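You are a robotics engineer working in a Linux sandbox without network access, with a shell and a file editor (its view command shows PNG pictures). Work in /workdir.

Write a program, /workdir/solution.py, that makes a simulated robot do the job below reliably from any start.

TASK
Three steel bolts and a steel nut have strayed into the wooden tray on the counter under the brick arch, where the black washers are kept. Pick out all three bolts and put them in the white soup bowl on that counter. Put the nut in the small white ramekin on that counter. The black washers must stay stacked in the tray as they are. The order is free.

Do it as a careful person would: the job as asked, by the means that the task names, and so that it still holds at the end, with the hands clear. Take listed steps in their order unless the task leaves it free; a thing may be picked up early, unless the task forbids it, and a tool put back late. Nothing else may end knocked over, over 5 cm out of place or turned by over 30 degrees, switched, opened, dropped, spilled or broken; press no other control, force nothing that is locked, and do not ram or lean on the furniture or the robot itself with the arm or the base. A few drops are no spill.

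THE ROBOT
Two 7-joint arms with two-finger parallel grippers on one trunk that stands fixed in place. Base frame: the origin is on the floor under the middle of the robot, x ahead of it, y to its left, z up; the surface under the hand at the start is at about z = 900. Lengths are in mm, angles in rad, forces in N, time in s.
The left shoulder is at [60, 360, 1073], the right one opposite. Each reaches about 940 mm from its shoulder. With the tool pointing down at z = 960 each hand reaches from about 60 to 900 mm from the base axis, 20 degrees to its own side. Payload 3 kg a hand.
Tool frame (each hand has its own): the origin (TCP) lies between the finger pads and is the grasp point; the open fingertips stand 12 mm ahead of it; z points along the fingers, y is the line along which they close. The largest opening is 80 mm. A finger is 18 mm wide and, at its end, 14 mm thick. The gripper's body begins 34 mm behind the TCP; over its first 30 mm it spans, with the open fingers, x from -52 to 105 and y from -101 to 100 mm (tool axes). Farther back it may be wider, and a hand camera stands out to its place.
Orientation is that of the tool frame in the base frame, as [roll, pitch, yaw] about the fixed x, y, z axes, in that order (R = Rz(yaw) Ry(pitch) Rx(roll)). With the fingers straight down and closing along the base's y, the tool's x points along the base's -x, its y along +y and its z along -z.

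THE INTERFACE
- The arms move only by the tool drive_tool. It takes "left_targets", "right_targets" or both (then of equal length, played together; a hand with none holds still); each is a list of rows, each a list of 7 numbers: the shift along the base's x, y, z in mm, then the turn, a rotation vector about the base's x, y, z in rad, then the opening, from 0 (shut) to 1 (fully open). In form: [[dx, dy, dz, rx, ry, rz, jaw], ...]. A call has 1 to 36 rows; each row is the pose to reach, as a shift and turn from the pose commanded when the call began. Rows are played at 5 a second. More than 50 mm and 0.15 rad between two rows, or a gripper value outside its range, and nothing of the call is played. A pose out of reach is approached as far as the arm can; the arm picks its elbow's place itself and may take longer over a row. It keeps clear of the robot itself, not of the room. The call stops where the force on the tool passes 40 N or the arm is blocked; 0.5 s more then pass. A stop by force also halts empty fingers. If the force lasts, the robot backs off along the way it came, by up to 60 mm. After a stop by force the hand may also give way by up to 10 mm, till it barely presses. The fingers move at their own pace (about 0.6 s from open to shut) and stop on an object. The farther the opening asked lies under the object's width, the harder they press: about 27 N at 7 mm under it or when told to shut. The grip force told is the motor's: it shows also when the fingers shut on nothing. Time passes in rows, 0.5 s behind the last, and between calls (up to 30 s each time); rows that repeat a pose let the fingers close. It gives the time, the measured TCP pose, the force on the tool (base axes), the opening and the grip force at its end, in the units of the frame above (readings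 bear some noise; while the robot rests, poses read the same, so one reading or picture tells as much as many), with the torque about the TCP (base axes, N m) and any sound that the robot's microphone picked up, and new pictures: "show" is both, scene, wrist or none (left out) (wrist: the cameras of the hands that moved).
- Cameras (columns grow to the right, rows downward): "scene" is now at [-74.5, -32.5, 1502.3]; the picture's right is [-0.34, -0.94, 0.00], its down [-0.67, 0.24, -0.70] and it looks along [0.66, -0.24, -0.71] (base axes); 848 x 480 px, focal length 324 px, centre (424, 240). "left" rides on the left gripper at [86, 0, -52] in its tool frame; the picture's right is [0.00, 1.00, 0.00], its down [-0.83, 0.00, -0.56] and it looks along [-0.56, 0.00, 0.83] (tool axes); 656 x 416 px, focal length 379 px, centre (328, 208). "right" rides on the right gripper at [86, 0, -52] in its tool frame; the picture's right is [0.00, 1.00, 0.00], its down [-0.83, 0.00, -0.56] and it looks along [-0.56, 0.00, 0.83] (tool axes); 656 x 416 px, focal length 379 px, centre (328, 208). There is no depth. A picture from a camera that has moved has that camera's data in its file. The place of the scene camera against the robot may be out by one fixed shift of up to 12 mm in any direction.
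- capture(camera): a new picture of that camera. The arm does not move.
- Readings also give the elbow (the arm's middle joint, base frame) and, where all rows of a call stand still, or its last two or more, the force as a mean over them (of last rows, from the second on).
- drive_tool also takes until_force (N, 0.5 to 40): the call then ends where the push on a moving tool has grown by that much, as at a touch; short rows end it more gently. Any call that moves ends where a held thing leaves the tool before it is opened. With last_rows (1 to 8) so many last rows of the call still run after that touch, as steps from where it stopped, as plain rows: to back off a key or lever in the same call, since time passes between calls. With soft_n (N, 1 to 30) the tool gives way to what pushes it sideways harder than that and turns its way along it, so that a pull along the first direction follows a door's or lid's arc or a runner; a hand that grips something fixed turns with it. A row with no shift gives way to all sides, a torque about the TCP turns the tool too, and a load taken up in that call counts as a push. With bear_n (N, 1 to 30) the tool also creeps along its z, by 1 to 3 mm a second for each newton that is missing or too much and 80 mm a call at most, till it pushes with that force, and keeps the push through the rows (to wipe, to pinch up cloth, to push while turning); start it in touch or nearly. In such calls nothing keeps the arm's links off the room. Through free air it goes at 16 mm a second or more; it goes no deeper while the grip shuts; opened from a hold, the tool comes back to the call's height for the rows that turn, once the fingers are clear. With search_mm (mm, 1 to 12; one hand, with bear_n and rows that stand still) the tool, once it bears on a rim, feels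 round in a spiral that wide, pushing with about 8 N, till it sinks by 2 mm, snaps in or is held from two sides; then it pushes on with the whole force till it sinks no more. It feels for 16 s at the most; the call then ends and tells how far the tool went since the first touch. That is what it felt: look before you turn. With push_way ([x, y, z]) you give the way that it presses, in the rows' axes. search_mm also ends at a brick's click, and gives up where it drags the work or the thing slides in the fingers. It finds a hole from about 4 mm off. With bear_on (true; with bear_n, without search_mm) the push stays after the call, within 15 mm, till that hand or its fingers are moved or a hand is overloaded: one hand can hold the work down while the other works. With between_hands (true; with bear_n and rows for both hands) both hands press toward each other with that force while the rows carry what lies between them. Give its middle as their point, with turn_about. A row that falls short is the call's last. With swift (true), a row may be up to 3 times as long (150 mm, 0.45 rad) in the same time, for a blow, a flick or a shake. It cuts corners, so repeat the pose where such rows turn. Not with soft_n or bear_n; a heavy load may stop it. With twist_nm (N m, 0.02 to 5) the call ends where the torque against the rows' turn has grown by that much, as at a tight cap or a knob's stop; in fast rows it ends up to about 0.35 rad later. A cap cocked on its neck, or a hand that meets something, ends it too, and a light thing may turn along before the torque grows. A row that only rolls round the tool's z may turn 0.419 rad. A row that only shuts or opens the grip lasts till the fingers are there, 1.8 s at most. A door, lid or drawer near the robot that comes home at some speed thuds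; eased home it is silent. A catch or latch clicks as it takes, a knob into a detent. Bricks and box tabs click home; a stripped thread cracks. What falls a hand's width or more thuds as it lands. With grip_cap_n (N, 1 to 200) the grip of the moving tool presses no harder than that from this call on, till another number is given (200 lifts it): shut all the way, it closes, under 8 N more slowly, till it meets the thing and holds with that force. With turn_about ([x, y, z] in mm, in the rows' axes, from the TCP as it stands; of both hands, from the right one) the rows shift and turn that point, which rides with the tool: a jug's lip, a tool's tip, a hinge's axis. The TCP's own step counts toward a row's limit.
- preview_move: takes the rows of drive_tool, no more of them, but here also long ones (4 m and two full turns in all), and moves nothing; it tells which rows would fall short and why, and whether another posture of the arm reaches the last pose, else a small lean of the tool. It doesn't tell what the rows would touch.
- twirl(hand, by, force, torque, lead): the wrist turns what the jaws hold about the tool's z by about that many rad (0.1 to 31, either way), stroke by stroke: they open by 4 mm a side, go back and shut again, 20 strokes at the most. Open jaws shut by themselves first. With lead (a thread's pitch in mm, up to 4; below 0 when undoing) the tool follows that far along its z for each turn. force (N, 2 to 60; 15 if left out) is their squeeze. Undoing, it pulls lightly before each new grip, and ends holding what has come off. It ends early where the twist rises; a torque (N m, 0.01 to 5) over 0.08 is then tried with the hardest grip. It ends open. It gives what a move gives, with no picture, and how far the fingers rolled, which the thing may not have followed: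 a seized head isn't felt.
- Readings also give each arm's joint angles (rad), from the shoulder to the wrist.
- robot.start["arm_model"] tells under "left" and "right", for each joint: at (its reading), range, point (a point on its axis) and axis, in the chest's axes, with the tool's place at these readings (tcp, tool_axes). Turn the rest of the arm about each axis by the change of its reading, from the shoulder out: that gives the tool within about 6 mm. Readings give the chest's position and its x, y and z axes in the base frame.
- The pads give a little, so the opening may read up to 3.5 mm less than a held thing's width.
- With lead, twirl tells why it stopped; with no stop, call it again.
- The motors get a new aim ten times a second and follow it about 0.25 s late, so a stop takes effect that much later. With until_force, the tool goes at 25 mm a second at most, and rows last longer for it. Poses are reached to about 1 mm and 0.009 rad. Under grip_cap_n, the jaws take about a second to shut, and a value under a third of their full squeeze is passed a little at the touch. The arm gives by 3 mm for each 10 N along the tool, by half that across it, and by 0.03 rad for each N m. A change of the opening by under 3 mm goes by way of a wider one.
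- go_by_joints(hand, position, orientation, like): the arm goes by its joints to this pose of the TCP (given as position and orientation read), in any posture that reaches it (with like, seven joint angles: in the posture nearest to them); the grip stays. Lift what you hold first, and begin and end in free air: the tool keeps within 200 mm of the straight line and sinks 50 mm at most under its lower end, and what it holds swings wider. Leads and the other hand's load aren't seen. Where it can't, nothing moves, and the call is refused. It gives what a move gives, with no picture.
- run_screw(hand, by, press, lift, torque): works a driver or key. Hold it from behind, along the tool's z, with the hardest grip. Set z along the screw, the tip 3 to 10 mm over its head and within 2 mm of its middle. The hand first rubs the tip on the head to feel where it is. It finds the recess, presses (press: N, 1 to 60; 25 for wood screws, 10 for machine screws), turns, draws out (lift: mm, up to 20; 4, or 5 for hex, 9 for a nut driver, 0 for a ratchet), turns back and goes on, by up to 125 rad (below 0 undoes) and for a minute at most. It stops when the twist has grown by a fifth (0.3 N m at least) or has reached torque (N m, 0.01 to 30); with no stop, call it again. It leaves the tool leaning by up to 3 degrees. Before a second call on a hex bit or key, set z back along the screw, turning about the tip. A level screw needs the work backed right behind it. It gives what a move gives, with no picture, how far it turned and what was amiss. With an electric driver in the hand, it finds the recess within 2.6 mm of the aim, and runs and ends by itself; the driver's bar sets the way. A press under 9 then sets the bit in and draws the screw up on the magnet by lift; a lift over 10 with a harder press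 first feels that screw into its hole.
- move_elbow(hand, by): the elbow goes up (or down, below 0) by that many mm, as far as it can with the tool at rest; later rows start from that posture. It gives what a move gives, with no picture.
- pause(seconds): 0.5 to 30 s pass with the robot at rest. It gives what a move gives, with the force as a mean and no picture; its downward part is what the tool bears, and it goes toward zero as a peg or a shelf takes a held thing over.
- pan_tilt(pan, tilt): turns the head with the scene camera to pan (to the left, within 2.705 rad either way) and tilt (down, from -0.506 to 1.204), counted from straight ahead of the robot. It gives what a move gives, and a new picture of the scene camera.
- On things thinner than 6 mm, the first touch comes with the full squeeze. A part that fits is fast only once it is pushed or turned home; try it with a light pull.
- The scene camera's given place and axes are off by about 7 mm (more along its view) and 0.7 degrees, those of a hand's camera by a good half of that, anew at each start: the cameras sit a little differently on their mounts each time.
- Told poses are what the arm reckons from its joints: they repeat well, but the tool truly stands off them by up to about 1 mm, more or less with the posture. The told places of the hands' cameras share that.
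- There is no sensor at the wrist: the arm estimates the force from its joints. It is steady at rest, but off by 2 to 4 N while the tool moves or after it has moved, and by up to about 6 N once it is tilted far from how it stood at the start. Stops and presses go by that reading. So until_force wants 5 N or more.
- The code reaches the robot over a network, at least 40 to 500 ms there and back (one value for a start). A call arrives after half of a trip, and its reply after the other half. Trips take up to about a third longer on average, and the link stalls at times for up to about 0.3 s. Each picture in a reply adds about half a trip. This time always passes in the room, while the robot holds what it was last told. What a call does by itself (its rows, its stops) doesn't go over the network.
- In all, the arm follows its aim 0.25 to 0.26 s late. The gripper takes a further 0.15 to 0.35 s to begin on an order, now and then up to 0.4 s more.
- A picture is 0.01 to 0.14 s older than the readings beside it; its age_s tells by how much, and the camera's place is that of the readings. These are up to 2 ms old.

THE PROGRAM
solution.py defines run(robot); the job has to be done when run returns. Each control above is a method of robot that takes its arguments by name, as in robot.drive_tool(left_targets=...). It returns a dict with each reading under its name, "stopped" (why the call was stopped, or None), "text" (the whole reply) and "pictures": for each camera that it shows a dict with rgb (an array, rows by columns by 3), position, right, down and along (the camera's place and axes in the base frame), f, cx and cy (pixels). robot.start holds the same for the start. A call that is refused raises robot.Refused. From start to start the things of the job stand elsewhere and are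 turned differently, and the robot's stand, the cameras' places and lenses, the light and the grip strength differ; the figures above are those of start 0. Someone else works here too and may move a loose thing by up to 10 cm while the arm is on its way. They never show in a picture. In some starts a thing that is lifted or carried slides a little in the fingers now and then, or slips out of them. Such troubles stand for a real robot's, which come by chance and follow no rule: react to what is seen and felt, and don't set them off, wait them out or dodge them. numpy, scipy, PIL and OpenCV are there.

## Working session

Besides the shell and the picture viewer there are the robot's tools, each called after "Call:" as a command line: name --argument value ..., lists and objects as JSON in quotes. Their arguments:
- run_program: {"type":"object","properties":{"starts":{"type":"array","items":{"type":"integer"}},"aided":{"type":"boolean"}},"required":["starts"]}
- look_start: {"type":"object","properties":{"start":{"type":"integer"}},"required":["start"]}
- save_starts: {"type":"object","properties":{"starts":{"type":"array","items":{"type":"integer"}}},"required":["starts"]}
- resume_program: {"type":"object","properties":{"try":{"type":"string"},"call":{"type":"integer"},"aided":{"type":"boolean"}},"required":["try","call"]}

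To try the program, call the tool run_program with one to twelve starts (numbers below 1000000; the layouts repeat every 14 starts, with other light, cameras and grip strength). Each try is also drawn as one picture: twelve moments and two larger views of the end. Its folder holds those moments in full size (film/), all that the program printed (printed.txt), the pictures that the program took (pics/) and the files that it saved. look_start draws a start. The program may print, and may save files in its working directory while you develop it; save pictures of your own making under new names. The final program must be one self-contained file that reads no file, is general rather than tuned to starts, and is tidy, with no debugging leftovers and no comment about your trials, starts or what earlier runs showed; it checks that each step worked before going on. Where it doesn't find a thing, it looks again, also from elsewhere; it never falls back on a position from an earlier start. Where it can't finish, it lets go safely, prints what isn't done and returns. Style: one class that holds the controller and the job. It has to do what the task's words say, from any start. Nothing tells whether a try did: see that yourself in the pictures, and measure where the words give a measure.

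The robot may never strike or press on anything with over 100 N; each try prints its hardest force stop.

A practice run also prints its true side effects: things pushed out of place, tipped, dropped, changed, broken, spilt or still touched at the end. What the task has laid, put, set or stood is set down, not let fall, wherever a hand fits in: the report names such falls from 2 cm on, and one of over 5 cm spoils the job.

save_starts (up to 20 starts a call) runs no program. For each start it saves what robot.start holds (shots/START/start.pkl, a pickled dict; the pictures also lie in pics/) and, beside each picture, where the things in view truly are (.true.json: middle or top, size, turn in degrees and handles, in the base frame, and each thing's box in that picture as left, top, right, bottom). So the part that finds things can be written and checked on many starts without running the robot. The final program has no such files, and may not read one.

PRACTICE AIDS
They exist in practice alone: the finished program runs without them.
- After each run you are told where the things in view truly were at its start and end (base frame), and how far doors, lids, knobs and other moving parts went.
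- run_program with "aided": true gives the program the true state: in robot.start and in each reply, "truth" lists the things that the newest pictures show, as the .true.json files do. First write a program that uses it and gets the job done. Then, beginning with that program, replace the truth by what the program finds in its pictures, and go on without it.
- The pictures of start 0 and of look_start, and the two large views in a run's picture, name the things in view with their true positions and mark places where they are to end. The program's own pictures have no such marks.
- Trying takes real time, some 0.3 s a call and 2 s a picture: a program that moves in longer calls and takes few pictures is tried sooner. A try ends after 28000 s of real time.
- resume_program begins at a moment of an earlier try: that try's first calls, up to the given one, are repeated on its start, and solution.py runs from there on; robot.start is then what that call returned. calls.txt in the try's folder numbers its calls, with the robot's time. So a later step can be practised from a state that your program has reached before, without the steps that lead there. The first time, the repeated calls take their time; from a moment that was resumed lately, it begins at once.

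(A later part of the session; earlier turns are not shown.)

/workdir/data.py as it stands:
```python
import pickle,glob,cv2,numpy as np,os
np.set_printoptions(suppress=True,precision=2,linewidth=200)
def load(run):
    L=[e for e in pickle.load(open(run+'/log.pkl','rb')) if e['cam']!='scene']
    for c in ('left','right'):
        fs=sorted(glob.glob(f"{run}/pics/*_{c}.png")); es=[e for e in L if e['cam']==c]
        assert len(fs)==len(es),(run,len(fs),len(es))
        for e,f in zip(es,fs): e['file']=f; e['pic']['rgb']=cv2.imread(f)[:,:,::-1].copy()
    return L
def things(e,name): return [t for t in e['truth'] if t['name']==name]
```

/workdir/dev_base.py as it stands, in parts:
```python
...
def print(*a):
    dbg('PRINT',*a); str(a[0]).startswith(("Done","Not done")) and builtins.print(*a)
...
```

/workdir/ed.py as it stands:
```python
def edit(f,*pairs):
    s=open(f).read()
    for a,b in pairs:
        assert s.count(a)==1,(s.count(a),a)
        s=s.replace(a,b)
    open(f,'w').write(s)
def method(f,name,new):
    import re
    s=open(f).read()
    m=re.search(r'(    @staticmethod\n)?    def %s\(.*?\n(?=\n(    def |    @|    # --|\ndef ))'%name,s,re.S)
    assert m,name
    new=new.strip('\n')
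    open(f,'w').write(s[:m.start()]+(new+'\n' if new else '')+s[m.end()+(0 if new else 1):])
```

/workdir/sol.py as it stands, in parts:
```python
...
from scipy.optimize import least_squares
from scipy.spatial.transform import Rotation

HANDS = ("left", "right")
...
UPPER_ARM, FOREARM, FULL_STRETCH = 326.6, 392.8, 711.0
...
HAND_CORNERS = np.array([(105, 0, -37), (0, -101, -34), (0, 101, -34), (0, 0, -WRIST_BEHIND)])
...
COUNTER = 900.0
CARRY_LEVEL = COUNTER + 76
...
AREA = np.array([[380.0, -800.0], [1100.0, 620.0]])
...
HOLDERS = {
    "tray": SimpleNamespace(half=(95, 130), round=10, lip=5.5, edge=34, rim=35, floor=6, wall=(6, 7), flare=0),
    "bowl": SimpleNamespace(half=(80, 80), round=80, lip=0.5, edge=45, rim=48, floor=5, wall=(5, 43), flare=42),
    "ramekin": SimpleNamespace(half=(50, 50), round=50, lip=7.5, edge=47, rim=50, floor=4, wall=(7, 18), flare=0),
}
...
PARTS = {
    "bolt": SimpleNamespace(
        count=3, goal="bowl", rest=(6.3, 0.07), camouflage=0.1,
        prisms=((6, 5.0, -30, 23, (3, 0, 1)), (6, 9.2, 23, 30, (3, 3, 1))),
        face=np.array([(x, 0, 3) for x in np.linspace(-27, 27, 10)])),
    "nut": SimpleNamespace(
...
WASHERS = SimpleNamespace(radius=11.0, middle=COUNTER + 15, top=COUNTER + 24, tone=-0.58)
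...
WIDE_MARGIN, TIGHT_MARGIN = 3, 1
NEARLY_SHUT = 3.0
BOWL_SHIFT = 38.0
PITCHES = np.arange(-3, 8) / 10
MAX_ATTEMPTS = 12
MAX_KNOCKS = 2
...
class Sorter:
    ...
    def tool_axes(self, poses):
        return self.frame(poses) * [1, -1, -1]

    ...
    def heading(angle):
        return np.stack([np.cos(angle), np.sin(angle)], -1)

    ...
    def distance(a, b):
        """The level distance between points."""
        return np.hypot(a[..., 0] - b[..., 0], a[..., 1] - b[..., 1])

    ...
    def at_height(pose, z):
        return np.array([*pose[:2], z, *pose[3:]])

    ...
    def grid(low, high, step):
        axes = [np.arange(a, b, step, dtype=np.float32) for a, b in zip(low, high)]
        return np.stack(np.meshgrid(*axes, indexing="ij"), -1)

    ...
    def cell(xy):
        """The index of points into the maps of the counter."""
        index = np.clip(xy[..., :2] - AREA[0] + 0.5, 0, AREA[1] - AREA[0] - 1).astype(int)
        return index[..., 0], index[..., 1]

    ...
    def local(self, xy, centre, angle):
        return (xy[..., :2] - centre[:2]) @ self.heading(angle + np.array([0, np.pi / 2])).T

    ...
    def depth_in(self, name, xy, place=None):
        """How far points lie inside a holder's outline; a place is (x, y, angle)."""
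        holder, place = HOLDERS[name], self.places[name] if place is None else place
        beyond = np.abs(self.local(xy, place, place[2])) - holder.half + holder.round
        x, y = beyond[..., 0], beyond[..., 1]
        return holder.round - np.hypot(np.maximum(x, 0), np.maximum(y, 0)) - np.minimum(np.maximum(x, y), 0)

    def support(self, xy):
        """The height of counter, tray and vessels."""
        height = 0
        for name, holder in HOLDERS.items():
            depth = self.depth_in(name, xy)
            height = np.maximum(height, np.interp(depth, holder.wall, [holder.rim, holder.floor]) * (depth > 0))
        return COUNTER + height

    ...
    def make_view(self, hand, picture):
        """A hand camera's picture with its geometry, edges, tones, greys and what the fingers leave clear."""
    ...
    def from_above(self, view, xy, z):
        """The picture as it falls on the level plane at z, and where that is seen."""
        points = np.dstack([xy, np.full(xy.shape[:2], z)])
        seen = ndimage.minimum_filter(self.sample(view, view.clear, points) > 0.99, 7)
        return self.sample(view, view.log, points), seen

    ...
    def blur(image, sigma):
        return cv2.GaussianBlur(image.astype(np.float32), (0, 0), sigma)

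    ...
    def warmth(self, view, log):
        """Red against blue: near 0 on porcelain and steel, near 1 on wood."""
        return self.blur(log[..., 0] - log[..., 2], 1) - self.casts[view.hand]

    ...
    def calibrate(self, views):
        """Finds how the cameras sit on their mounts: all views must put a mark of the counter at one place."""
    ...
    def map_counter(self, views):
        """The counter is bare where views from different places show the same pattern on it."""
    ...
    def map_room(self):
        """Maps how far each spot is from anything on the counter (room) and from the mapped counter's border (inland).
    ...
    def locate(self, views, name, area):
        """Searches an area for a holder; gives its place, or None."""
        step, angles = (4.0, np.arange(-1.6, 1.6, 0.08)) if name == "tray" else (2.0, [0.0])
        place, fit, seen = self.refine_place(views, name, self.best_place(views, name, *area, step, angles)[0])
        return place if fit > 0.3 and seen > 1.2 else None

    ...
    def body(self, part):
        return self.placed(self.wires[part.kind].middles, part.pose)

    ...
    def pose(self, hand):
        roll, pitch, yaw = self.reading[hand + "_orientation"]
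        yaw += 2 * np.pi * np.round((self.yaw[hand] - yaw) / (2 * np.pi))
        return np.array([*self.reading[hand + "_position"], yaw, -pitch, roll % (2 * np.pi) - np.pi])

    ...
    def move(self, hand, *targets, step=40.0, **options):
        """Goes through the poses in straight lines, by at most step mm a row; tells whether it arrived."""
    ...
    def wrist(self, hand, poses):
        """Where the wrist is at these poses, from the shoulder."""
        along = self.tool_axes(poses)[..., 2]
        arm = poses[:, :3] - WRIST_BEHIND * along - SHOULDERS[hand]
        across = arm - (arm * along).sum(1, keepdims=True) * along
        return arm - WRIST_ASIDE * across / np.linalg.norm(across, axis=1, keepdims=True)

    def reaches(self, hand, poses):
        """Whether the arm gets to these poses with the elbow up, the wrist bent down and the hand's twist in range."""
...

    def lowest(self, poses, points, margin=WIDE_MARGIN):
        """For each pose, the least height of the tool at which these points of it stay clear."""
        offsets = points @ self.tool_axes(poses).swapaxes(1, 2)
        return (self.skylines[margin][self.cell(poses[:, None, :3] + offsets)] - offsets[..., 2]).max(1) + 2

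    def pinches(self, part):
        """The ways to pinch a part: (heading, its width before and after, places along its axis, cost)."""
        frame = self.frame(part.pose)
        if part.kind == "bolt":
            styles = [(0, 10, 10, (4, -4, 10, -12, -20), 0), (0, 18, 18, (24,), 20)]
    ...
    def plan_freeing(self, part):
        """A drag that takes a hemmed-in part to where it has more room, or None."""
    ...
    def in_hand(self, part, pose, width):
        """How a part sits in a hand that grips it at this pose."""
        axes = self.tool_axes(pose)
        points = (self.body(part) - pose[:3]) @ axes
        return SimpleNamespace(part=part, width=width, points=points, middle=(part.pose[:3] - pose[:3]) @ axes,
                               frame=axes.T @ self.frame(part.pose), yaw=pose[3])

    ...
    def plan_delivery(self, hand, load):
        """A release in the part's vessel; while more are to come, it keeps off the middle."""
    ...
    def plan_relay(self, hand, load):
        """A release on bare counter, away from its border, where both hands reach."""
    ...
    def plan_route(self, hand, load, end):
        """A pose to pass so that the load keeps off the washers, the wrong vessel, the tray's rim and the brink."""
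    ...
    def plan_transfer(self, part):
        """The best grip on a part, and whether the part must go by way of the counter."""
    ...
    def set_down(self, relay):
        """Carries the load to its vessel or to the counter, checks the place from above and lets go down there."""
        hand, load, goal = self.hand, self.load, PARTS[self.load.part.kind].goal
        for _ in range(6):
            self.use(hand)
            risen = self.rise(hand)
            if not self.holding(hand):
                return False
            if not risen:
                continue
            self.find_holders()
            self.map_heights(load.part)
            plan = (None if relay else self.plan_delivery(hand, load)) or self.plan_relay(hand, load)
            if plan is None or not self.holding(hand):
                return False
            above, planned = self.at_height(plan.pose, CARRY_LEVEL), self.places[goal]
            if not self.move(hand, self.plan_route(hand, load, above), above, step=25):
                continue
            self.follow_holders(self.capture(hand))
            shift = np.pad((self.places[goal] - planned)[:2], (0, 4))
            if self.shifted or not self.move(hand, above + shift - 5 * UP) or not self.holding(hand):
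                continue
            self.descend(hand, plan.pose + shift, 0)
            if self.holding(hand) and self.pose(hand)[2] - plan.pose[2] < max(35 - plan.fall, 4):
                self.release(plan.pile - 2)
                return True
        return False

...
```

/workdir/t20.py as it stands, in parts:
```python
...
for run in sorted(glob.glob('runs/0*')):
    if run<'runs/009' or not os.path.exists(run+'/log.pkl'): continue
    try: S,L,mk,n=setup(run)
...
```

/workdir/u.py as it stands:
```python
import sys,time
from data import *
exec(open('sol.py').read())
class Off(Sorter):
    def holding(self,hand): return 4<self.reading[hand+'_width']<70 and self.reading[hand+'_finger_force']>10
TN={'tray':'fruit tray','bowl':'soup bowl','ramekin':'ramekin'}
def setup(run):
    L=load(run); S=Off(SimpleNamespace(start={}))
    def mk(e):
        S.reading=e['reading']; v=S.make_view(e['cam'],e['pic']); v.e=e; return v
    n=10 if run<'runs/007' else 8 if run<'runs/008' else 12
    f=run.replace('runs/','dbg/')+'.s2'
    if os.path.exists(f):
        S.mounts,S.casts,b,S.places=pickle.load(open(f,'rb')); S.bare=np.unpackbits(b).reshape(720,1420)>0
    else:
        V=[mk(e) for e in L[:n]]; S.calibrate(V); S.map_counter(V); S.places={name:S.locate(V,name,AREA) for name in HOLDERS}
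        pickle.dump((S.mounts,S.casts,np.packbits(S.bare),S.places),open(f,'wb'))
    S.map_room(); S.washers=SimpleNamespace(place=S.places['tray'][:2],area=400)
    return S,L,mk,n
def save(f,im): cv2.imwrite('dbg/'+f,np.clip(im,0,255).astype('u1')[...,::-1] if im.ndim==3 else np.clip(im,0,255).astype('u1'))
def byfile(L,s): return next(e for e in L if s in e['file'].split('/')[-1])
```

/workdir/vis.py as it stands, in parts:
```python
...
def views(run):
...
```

View /workdir/dbg/m.png

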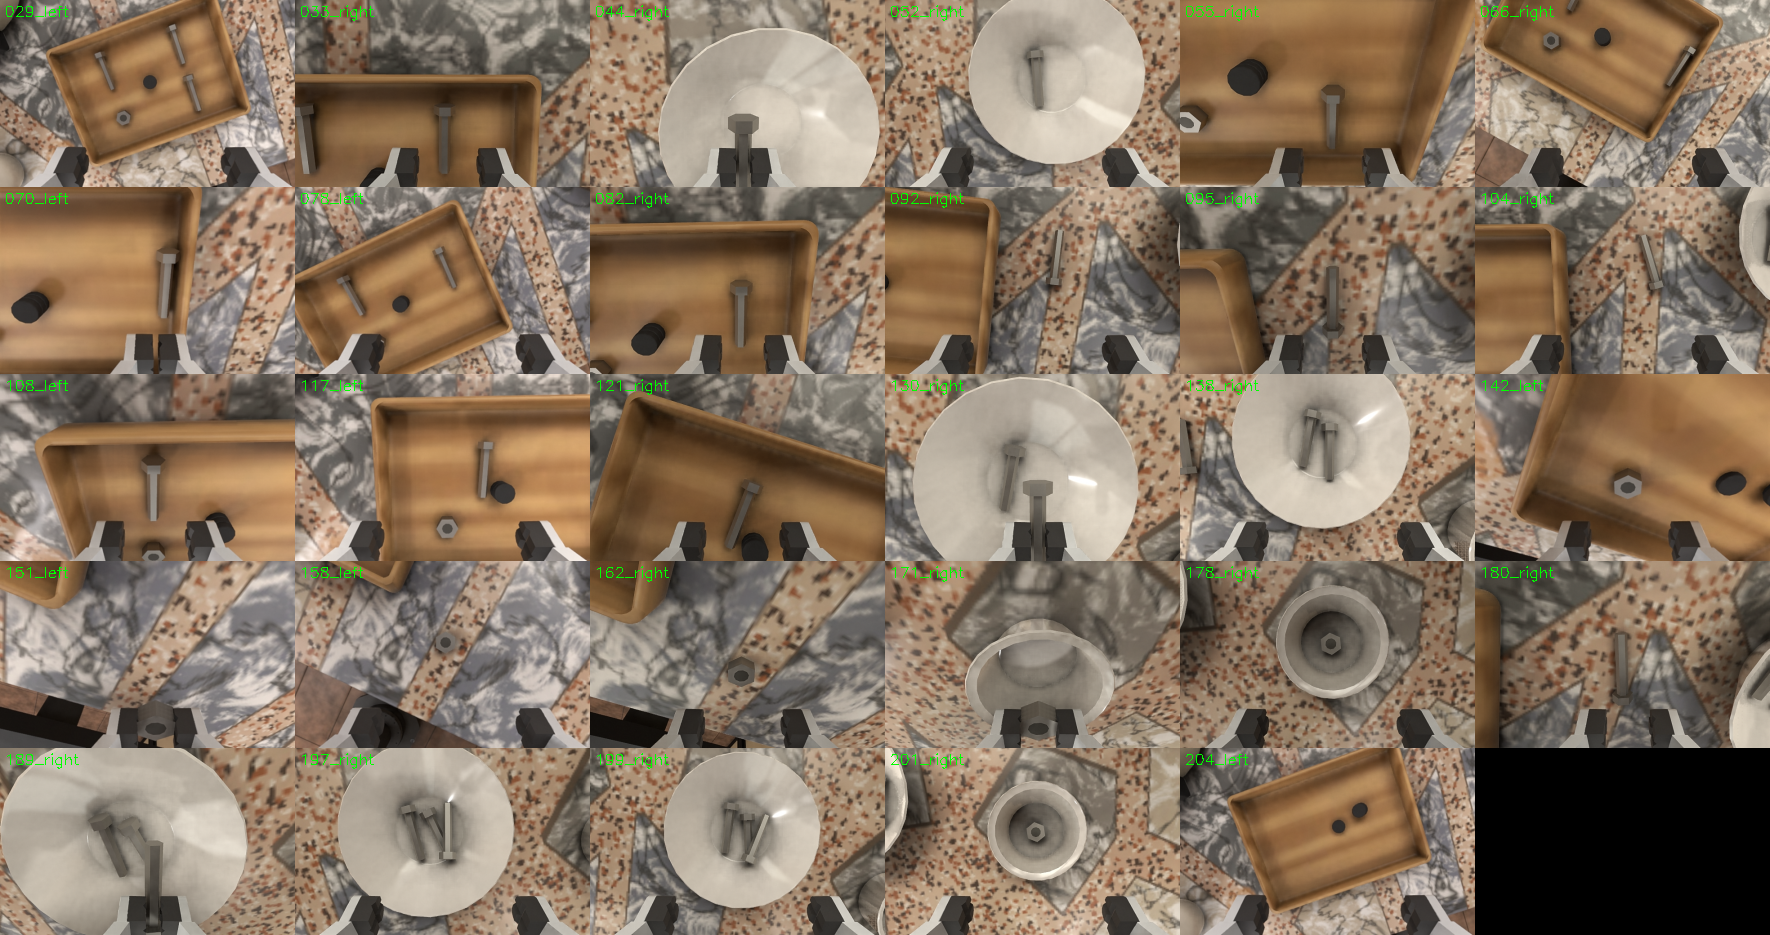

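View /workdir/dbg/m.png

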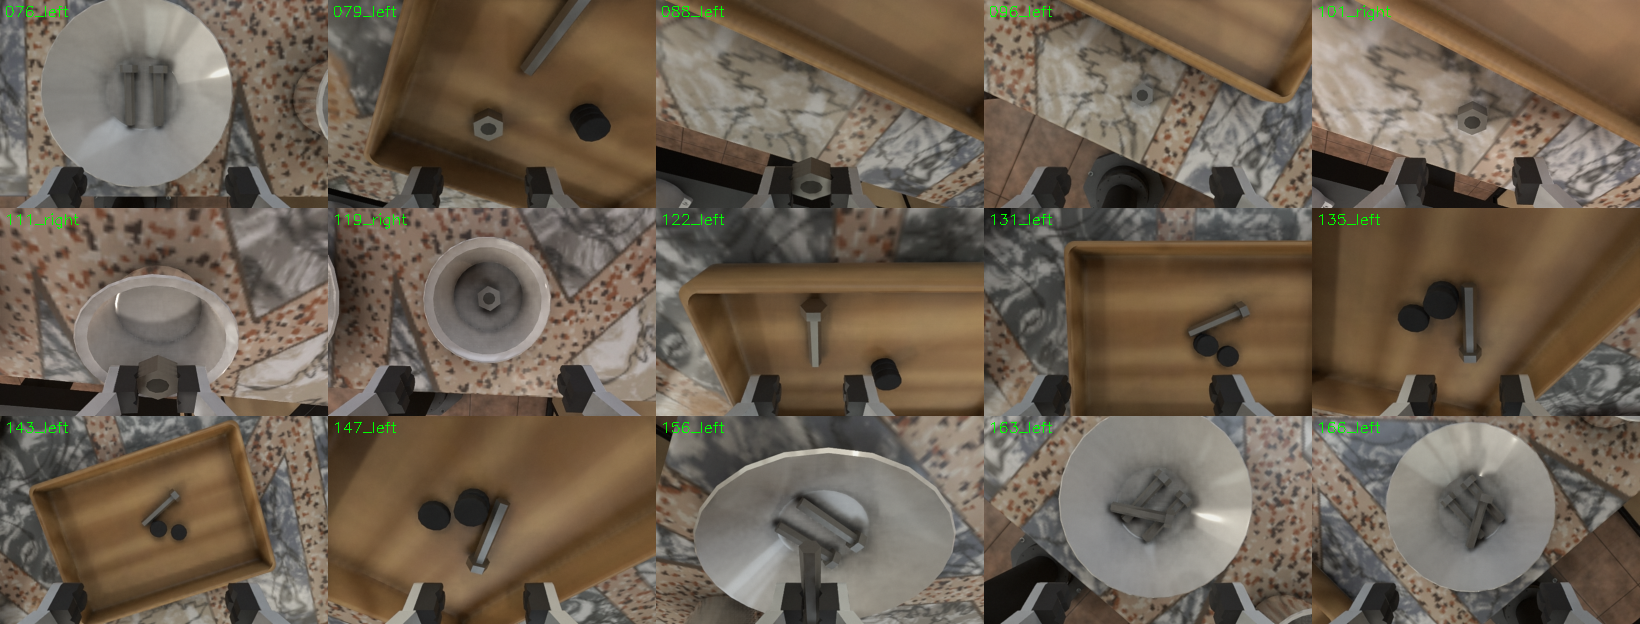

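```bash
cd /workdir && cat > t22.py <<'E'
from u import *
import resource
def rss(t): print(t,resource.getrusage(0).ru_maxrss//1024,'MB',round(time.process_time(),1))
rss('import')
run='runs/016_start58'
L=load(run)[:14]; S=Off(SimpleNamespace(start={}))
def mk(e):
    S.reading=e['reading']; return S.make_view(e['cam'],e['pic'])
rss('load')
V=[mk(e) for e in L[:12]]; rss('views'); S.calibrate(V); rss('cal'); S.map_counter(V); rss('map'); S.places={name:S.locate(V,name,AREA) for name in HOLDERS}; rss('loc'); S.map_room(); del V
print(S.casts,S.bare.sum(),S.places)
S.washers=SimpleNamespace(place=S.places['tray'][:2])
p=SimpleNamespace(kind='bolt',pose=np.array([772.14,51.03,906.3,-0.02,0.07,0]),lost=False,attempts=0,failed_grips=[]); S.parts=[p]
S.plan_transfer(p); rss('transfer'); S.plan_freeing(p); rss('free')
p.pose=np.array([782,135,912.3,0,.07,0]); S.plan_transfer(p); rss('transfer')
E
python3 t22.py
cat > t23.py <<'E'
from u import *
tiles=[]
for run in sys.argv[1:]:
    S,L,mk,n=setup('runs/'+run); c=S.places['tray'][:2]
    im=np.dstack([np.where(S.inland>0,90,30)+(S.support(S.cells)-900)*2.5]*3).astype('u1').copy()
    for kind,off in (('bolt',(40,60)),('nut',(-40,60)),('bolt',(40,-60)),('bolt',(-40,-60))):
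        p=SimpleNamespace(kind=kind,pose=np.array([*(c+off),906+PARTS[kind].rest[0],0,PARTS[kind].rest[1],0]),lost=False,attempts=0,failed_grips=[]); S.parts=[p]
        g,relay=S.plan_transfer(p); ld=S.in_hand(p,g.pose,g.width); st=S.at_height(g.pose,CARRY_LEVEL); S.pose=lambda h:st
        plan=(None if relay else S.plan_delivery(g.hand,ld)) or S.plan_relay(g.hand,ld); end=S.at_height(plan.pose,CARRY_LEVEL)
        t=time.process_time(); r=np.vstack([st,S.plan_route(g.hand,ld,end),end]); t=time.process_time()-t
        P=np.vstack([np.linspace(a,b,30) for a,b in zip(r,r[1:])]); pts=P[:,None,:3]+ld.points@S.tool_axes(P).swapaxes(1,2)
        print(run,kind,off,g.hand,relay,'closest %.0f inland %.0f len %.0f rows %d reach %.2f t %.1f'%(S.distance(pts,c).min(),S.inland[S.cell(P)].min(),S.distance(r[1:],r[:-1]).sum(),len(r),S.reaches(g.hand,P).mean(),t))
        cv2.polylines(im,[(P[:,1::-1]-AREA[0][::-1]).astype('i4')],False,(255,80,80) if kind=='bolt' else (80,255,80),3)
    cv2.circle(im,tuple((c-AREA[0])[::-1].astype(int).tolist()),11,(0,0,0),-1)
    tiles.append(cv2.resize(im[::-1,::-1][:,150:1250],None,fx=.4,fy=.4,interpolation=cv2.INTER_AREA))
save('m.png',np.vstack([np.hstack(tiles[i:i+3]) for i in range(0,len(tiles),3)]))
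E
python3 t23.py 016_start55 016_start43 016_start50 016_start58 016_start60 011_start31 | grep -v ", -60"
```

```text
import 94 MB 0.7
load 158 MB 1.7
views 251 MB 2.1
cal 295 MB 13.1
map 515 MB 16.6
loc 515 MB 20.5
{'left': np.float32(0.049366955), 'right': np.float32(0.14741175)} 387225 {'tray': array([741.5, 196. ,   0. ]), 'bowl': array([789., -87.,   0.]), 'ramekin': array([ 730., -296.,    0.])}
transfer 515 MB 21.8
free 515 MB 23.2
transfer 515 MB 25.6
016_start55 bolt (40, 60) left False closest 49 inland 93 len 480 rows 3 reach 1.00 t 0.2
016_start55 nut (-40, 60) right False closest 58 inland 69 len 603 rows 3 reach 1.00 t 0.1
016_start43 bolt (40, 60) left True closest 56 inland 68 len 476 rows 3 reach 1.00 t 0.1
016_start43 nut (-40, 60) left True closest 61 inland 110 len 281 rows 3 reach 1.00 t 0.1
016_start50 bolt (40, 60) left False closest 53 inland 158 len 368 rows 3 reach 1.00 t 0.2
016_start50 nut (-40, 60) left False closest 51 inland 52 len 538 rows 3 reach 1.00 t 0.1
016_start58 bolt (40, 60) left False closest 55 inland 67 len 428 rows 3 reach 1.00 t 0.2
016_start58 nut (-40, 60) left True closest 61 inland 112 len 306 rows 3 reach 1.00 t 0.1
016_start60 bolt (40, 60) left False closest 44 inland 68 len 520 rows 3 reach 1.00 t 0.2
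016_start60 nut (-40, 60) left True closest 61 inland 78 len 127 rows 3 reach 1.00 t 0.1
011_start31 bolt (40, 60) left False closest 39 inland 67 len 546 rows 3 reach 1.00 t 0.2
011_start31 nut (-40, 60) left True closest 61 inland 111 len 271 rows 3 reach 1.00 t 0.1
```

```bash
cd /workdir && cat > t24.py <<'E'
import pickle,glob,re,numpy as np
R=[]
for run in sorted(glob.glob('runs/01[0-6]*')):
    L=[e for e in pickle.load(open(run+'/log.pkl','rb')) if e.get('truth')]; n=0
    for line in open(run+'/debug.txt'):
        m=re.match(r'   \[(\d+) ',line)
        if m: n=int(m[1])
        m=re.match(r'DROP (\w+) \[(.*?)\] \[(.*?)\]',line)
        if m:
            xy=np.array(m[2].split(),float); d=np.array(m[3].split(','),float)
            before=[np.array(t['centre']) for e in L if e['n']<=n for t in e['truth'] if t['name']==m[1]]
            after=[np.array(t['centre']) for e in [e for e in L if e['n']>n][:1] for t in e['truth'] if t['name']==m[1]]
            new=[a for a in after if min(np.linalg.norm(a-b) for b in before)>2]
            if new: R.append((m[1],'rim' if (np.abs(d)<32).any() else 'vessel' if (d[1:]>0).any() else 'flat',min(np.linalg.norm(a[:2]-xy) for a in new)))
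for k in ('bolt','nut'):
    for w in ('flat','rim'): print(k,w,sorted(round(r[2]) for r in R if r[:2]==(k,w)))
E
python3 t24.py
cp sol.py sol_v5.py; cat > e5.py <<'E'
from ed import *
f='sol.py'
edit(f,
('from scipy.spatial.transform import Rotation\n','from scipy.sparse import coo_matrix, csgraph\nfrom scipy.spatial import KDTree\nfrom scipy.spatial.transform import Rotation\n'),
('self.move(hand, self.plan_route(hand, load, above), above, step=25)','self.move(hand, *self.plan_route(hand, load, above), step=30)'),
)
method(f,'plan_route','''
    def carry_risk(self, hand, load, poses):
        """The cost of carrying a load at these poses: near the washers, the brink, a rim or the wrong vessel."""
        axes = self.tool_axes(poses).swapaxes(1, 2)
        points, corners = (poses[:, None, :3] + offsets @ axes for offsets in (load.points[::5], HAND_CORNERS))
        depth = self.depth_in("tray", points)
        return (1 + 800 * np.exp(-self.distance(points, self.washers.place).min(1) / 18)
                + 0.004 * np.maximum(100 - self.inland[self.cell(poses)], 0) ** 2
                + 3 * ((depth.min(1) < 10) & (depth.max(1) > 0))
                + sum(2 * (self.depth_in(PARTS[kind].goal, poses) > -40) for kind in PARTS if kind != load.part.kind)
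                + 10 * (~self.open[self.cell(corners)]).sum(1) + 300 * ~self.reaches(hand, poses))

    def plan_route(self, hand, load, end):
        """The poses along the least risky way for a load; the hand turns on the way, and leans out where it must."""
        start = self.pose(hand)
        lattice = self.grid(np.minimum(start, end)[:2] - 200, np.maximum(start, end)[:2] + 200, 12.0)
        spots = np.vstack([start[:2], end[:2], lattice.reshape(-1, 2)])
        behind, ahead = self.distance(spots, start), self.distance(spots, end)
        poses = np.hstack([spots, end[2:] + (start - end)[2:] * (ahead / (behind + ahead + 1e-6))[:, None]])
        for _ in range(12):
            too_far = np.linalg.norm(self.wrist(hand, poses[2:]), axis=1) > FULL_STRETCH
            poses[2:] += too_far[:, None] * np.array([0, 0, 0.7, 0, 0.025, 0])
        risk = self.carry_risk(hand, load, poses)
        i, j = KDTree(spots).query_pairs(28, output_type="ndarray").T
        costs = (self.distance(spots[i], spots[j]) + 2) * (risk[i] + risk[j])
        graph = coo_matrix((costs, (i, j)), shape=(len(spots), len(spots)))
        following = csgraph.dijkstra(graph, directed=False, indices=1, return_predecessors=True)[1]
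        route = [following[0]]
        while route[-1] != 1:
            route.append(following[route[-1]])
        return poses[route]
''')
method(f,'lowest','''
    def lowest(self, poses, points, margin=WIDE_MARGIN):
        """For each pose, the least height of the tool at which these points of it stay clear."""
        heights = []
        for batch in np.array_split(poses, len(poses) // 1000 + 1):
            offsets = points @ self.tool_axes(batch).swapaxes(1, 2)
            heights.append((self.skylines[margin][self.cell(batch[:, None, :3] + offsets)] - offsets[..., 2]).max(1))
        return np.concatenate(heights) + 2
''')
method(f,'map_counter','''
    def pattern(self, view):
        """The fine pattern of a picture as it falls on the counter, and its local strength."""
        log, seen = self.from_above(view, self.cells, COUNTER)
        pattern = (self.blur(log[..., 1], 1.2) - self.blur(log[..., 1], 3)) * seen
        return np.array([pattern, np.sqrt(self.blur(pattern ** 2, 4) + 1e-4)], np.float16)

    def map_counter(self, views):
        """The counter is bare where views from different places show the same pattern on it."""
        patterns = [self.pattern(view) for view in views]
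        agreed = np.zeros((len(views), *self.cells.shape[:2]), bool)
        for i, j in combinations(range(len(views)), 2):
            if self.distance(views[i].origin, views[j].origin) > 120:
                overlap, strength = np.multiply(patterns[i], patterns[j], dtype=np.float32)
                agreed[[i, j]] |= ndimage.grey_opening(self.blur(overlap, 4) > 0.6 * strength, 17)
        self.bare = agreed.any(0)
        for hand in HANDS:
            warmths = [self.warmth(view, self.from_above(view, self.cells, COUNTER)[0])[mask]
                       for view, mask in zip(views, agreed) if view.hand == hand]
            self.casts[hand] += np.percentile(np.concatenate(warmths), 20)
''')
method(f,'pinches','''
    def spares_washers(self, part, slide, turn):
        """Whether a part keeps off the washers as the shutting fingers turn it about a place along its axis."""
        pivot = part.pose[:2] + slide * self.frame(part.pose)[:2, 0]
        gaps = [self.distance(pivot + self.local(self.body(part), pivot, -angle), self.washers.place).min()
                for angle in np.linspace(0, turn, 5)]
        return min(gaps) >= min(gaps[0], WASHERS.radius + 14)

    def pinches(self, part):
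        """The ways to pinch a part: (heading, its width before and after, places along its axis, cost)."""
        frame = self.frame(part.pose)
        if part.kind == "bolt":
            styles = [(0, 10, 10, (4, -4, 10, -12, -20), 0), (0, 18, 18, (24,), 20)]
            for skew in (-0.7, -0.35, 0.35, 0.7):
                slides = [slide for slide in (0, -6, 6, -14) if self.spares_washers(part, slide, skew)]
                styles += [(skew, 10 + 26 * abs(skew), 10, slides, 28 * abs(skew))] if slides else []
            return [(part.pose[3] + np.pi / 2 + skew, *rest) for skew, *rest in styles]
        faces = [(frame[:, 0], 10)] + [(frame[:, 1:] @ self.heading(k * np.pi / 6), 21) for k in (1, 3, 5)]
        return [(np.arctan2(y, x) + skew, width + 6 * abs(skew) + 10 * abs(z), width, (0,),
                 24 * abs(skew) + 30 * abs(z))
                for (x, y, z), width in faces if abs(z) < 0.7 for skew in (0, -0.25, 0.25, 0.5)]
''')
E
python3 e5.py && python3 t22.py && python3 t23.py 016_start55 016_start43 016_start50 016_start58 016_start60 011_start31 | grep -v ", -60"
```

```text
import 96 MB 0.7
load 160 MB 1.7
views 252 MB 2.1
cal 297 MB 12.2
map 412 MB 19.1
loc 412 MB 23.3
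{'left': np.float32(0.049366277), 'right': np.float32(0.14741117)} 387229 {'tray': array([741.5, 196. ,   0. ]), 'bowl': array([789., -87.,   0.]), 'ramekin': array([ 730., -296.,    0.])}
transfer 412 MB 24.8
free 412 MB 26.1
transfer 412 MB 29.1
016_start55 bolt (40, 60) left False closest 56 inland 90 len 632 rows 30 reach 1.00 t 0.1
016_start55 nut (-40, 60) right False closest 61 inland 97 len 740 rows 33 reach 1.00 t 0.1
016_start43 bolt (40, 60) left True closest 56 inland 89 len 580 rows 28 reach 1.00 t 0.1
016_start43 nut (-40, 60) left True closest 61 inland 99 len 346 rows 17 reach 1.00 t 0.0
016_start50 bolt (40, 60) left False closest 56 inland 94 len 545 rows 25 reach 1.00 t 0.1
016_start50 nut (-40, 60) left False closest 61 inland 86 len 616 rows 28 reach 1.00 t 0.1
016_start58 bolt (40, 60) left False closest 56 inland 90 len 756 rows 36 reach 1.00 t 0.0
016_start58 nut (-40, 60) left True closest 61 inland 94 len 396 rows 20 reach 1.00 t 0.0
016_start60 bolt (40, 60) left False closest 56 inland 92 len 679 rows 32 reach 1.00 t 0.1
016_start60 nut (-40, 60) left True closest 61 inland 78 len 197 rows 12 reach 1.00 t 0.0
011_start31 bolt (40, 60) left False closest 56 inland 87 len 704 rows 32 reach 1.00 t 0.1
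011_start31 nut (-40, 60) left True closest 61 inland 91 len 364 rows 19 reach 1.00 t 0.0Traceback (most recent call last):
  File "/workdir/t24.py", line 4, in <module>
    L=[e for e in pickle.load(open(run+'/log.pkl','rb')) if e.get('truth')]; n=0
                              ~~~~^^^^^^^^^^^^^^^^^^^^^
FileNotFoundError: [Errno 2] No such file or directory: 'runs/012_start41/log.pkl'
```

View /workdir/dbg/m.png

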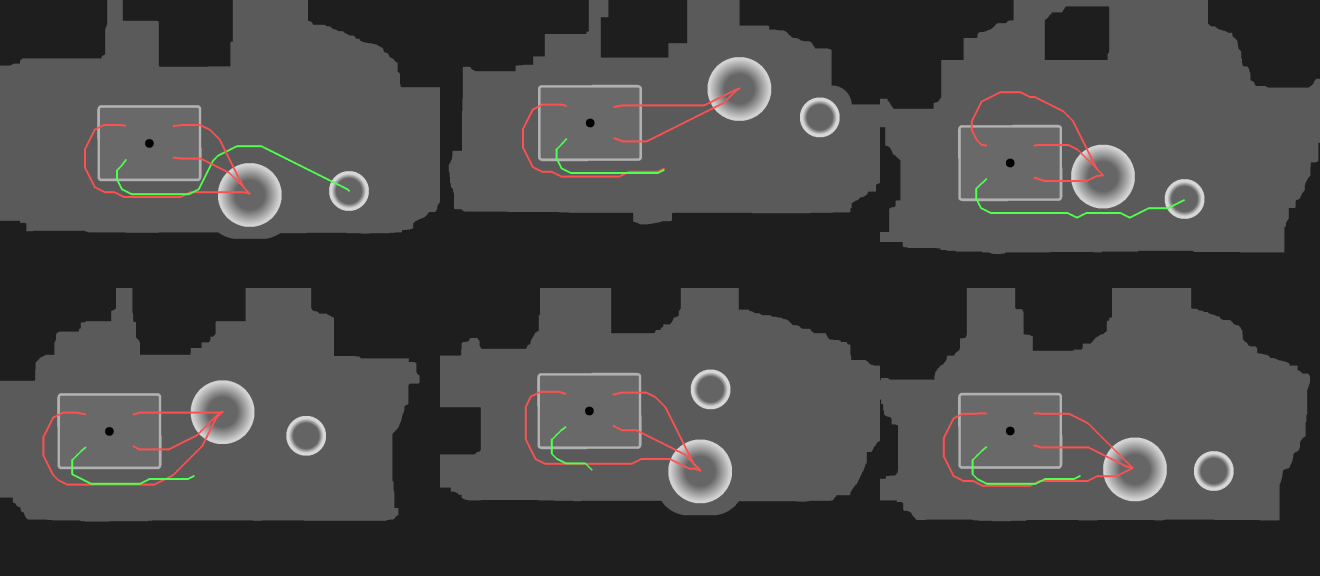

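```bash
cd /workdir && sed -i "s/runs\/01\[0-6\]\*/runs\/01[013456]*/" t24.py && python3 t24.py; cat > t25.py <<'E'
from u import *
tiles=[]
runs=[r for r in sorted(glob.glob('runs/0*')) if r>='runs/009' and os.path.exists(r.replace('runs/','dbg/')+'.s2')]
runs=list({r.split('start')[1]:r for r in runs}.values())[:20]
for run in runs:
    mounts,casts,b,places=pickle.load(open(run.replace('runs/','dbg/')+'.s2','rb'))
    S=Off(SimpleNamespace(start={})); S.places=places; S.bare=np.unpackbits(b).reshape(720,1420)>0; S.map_room()
    cov=S.support(S.cells)>900
    im=np.dstack([np.where(S.inland>0,70,20)+S.bare*70+cov*120]*3).astype('u1').copy()
    lump=ndimage.grey_opening(~S.bare&~ndimage.maximum_filter(cov,31),61)&(np.maximum.accumulate(ndimage.maximum_filter(S.bare,(1,301))))
    im[lump,0]=200
    c=places['tray'][:2]+(-83,307); cv2.circle(im,tuple((c-AREA[0])[::-1].astype(int).tolist()),50,(0,255,0),3)
    tiles.append(cv2.resize(im[::-1,::-1],None,fx=.25,fy=.25,interpolation=cv2.INTER_AREA))
tiles+= [0*tiles[0]]*(-len(tiles)%4)
save('m.png',np.vstack([np.hstack(tiles[i:i+4]) for i in range(0,len(tiles),4)]))
L=pickle.load(open('runs/016_start55/log.pkl','rb'))
T={t['name']:t for e in L for t in e['truth']}
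for k,t in T.items(): print(k,np.array(t.get('centre',t.get('top')))-(742,95,900),t.get('size'))
E
python3 t25.py
```

```text
bolt [-134. -271.   11.] [60.0, 18.0, 16.0]
soup bowl [-130. -251.   24.] [160.0, 152.0, 48.0]
nut [-120. -498.    9.] [21.0, 24.0, 10.0]
ramekin [-119. -499.   25.] [100.0, 95.0, 50.0]
tap washer [ 0.  0. 21.] [22.0, 22.0, 6.0]
batter jug [-83. 307.  55.] [141.0, 93.0, 111.0]
fruit tray [ 0.  0. 17.] [190.0, 260.0, 35.0]
wafer iron switch [118. 237.  27.] None
wafer iron lid [244. 225.  77.] None
wafer iron [248. 225.  30.] [200.0, 250.0, 60.0]
blender dial [ 178. -637.   87.] None
blender lid [ 258. -680.  367.] [150.0, 150.0, 40.0]
air fryer heat knob [ 138. -907.  235.] None
blender base [ 258. -680.   88.] [172.0, 172.0, 176.0]
floury clay dish [ 268. -135.   12.] [160.0, 152.0, 23.0]
wafer iron plug [404.  65. 120.] [36.0, 40.0, 43.0]
wafer iron cord [375. 107.  21.] NoneTraceback (most recent call last):
  File "/workdir/t24.py", line 4, in <module>
    L=[e for e in pickle.load(open(run+'/log.pkl','rb')) if e.get('truth')]; n=0
                              ~~~~^^^^^^^^^^^^^^^^^^^^^
FileNotFoundError: [Errno 2] No such file or directory: 'runs/014_start55/log.pkl'
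```

View /workdir/dbg/m.png

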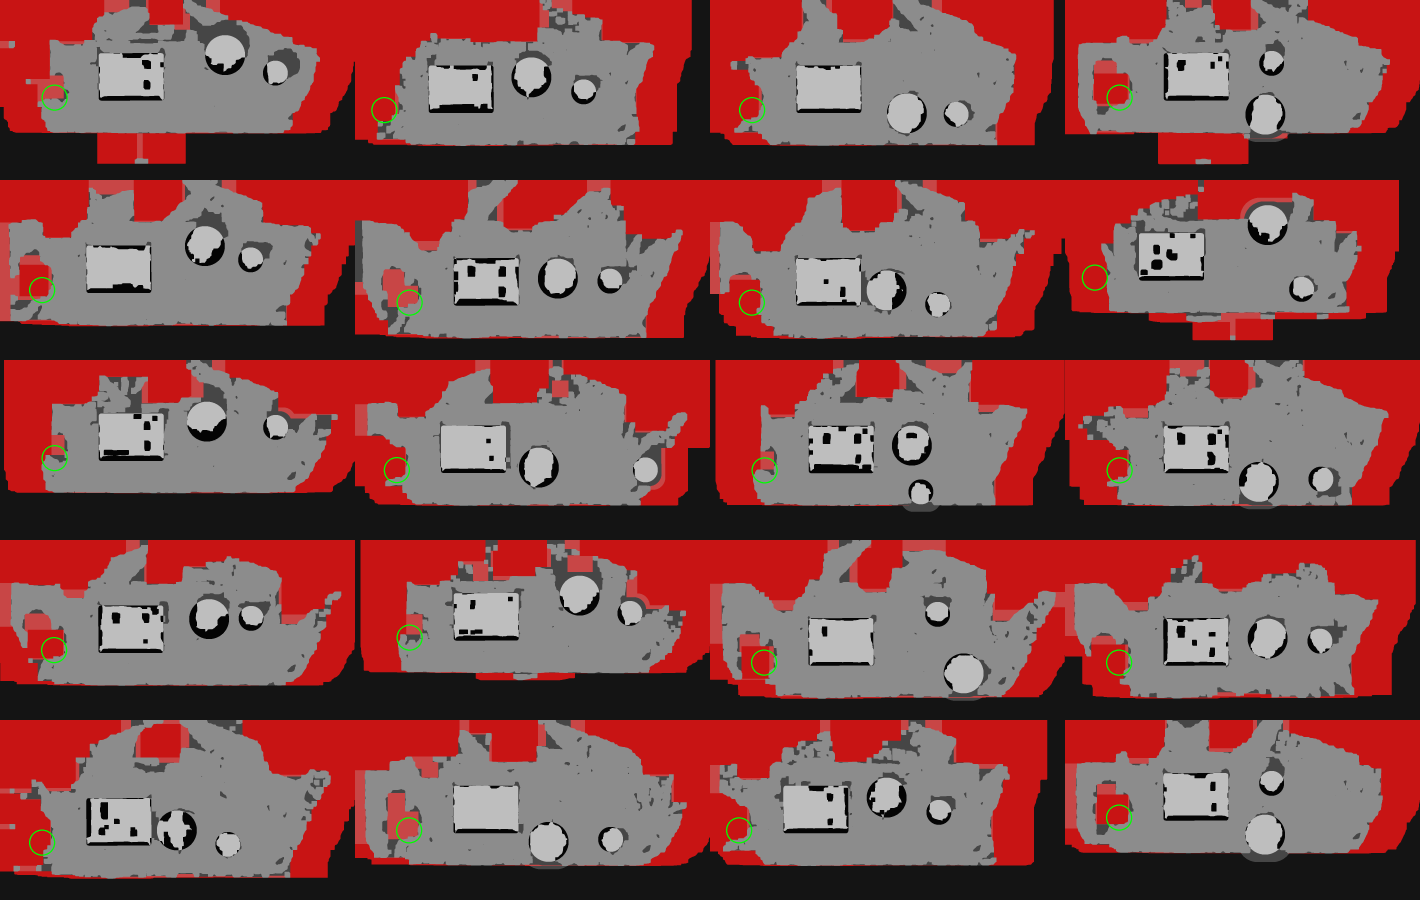

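```bash
cd /workdir && sed -i "s/runs\/01\[013456\]\*/runs\/01[01356]*/" t24.py && python3 t24.py; cat > e6.py <<'E'
from ed import *
edit('sol.py',
('np.minimum(start, end)[:2] - 200, np.maximum(start, end)[:2] + 200, 12.0)','np.minimum(start, end)[:2] - DETOUR, np.maximum(start, end)[:2] + DETOUR, 12.0)'),
('BOWL_SHIFT = 38.0\n','BOWL_SHIFT = 38.0\nDETOUR = np.array([200.0, 48.0])\n'))
E
python3 e6.py; python3 t23.py 016_start55 016_start43 016_start50 016_start58 016_start60 011_start31 010_start38 011_start34 013_start47 | grep -v ", -60"
```

```text
bolt flat [9, 10, 11, 15, 23, 23, 25, 26, 26, 27, 31, 34, 34, 39, 42, 59, 62, 71, 89]
bolt rim [4, 6, 9, 10, 10, 13, 13, 15, 16, 16, 17, 18, 19, 19, 20, 21, 22, 22, 23, 23, 25, 26, 27, 29, 33, 36, 37, 38, 39, 41, 41, 47, 47, 48, 48, 53, 54, 55, 65, 112]
nut flat [7, 8, 13, 15, 20, 33]
nut rim [5, 13, 16, 17, 18, 20, 21, 22, 25, 25, 33, 34, 42, 42, 52, 57, 74, 83, 162]
016_start55 bolt (40, 60) left False closest 56 inland 90 len 541 rows 25 reach 1.00 t 0.0
016_start55 nut (-40, 60) right False closest 61 inland 97 len 760 rows 35 reach 1.00 t 0.0
016_start43 bolt (40, 60) left True closest 56 inland 90 len 488 rows 23 reach 1.00 t 0.0
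016_start43 nut (-40, 60) left True closest 61 inland 99 len 359 rows 17 reach 1.00 t 0.0
016_start50 bolt (40, 60) left False closest 56 inland 97 len 536 rows 23 reach 1.00 t 0.0
016_start50 nut (-40, 60) left False closest 61 inland 96 len 597 rows 27 reach 1.00 t 0.0
016_start58 bolt (40, 60) left False closest 56 inland 75 len 500 rows 23 reach 1.00 t 0.0
016_start58 nut (-40, 60) left True closest 61 inland 94 len 410 rows 20 reach 1.00 t 0.0
016_start60 bolt (40, 60) left False closest 56 inland 92 len 603 rows 29 reach 1.00 t 0.0
016_start60 nut (-40, 60) left True closest 61 inland 78 len 191 rows 12 reach 1.00 t 0.0
011_start31 bolt (40, 60) left False closest 56 inland 87 len 612 rows 28 reach 1.00 t 0.0
011_start31 nut (-40, 60) left True closest 61 inland 91 len 359 rows 18 reach 1.00 t 0.0
010_start38 bolt (40, 60) left True closest 56 inland 91 len 507 rows 24 reach 1.00 t 0.0
010_start38 nut (-40, 60) left True closest 61 inland 89 len 374 rows 18 reach 1.00 t 0.0
011_start34 bolt (40, 60) left True closest 56 inland 91 len 502 rows 24 reach 1.00 t 0.0
011_start34 nut (-40, 60) left True closest 61 inland 98 len 375 rows 18 reach 1.00 t 0.0
013_start47 bolt (40, 60) right False closest 56 inland 79 len 705 rows 33 reach 1.00 t 0.1
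013_start47 nut (-40, 60) right False closest 61 inland 91 len 655 rows 34 reach 1.00 t 0.1
```

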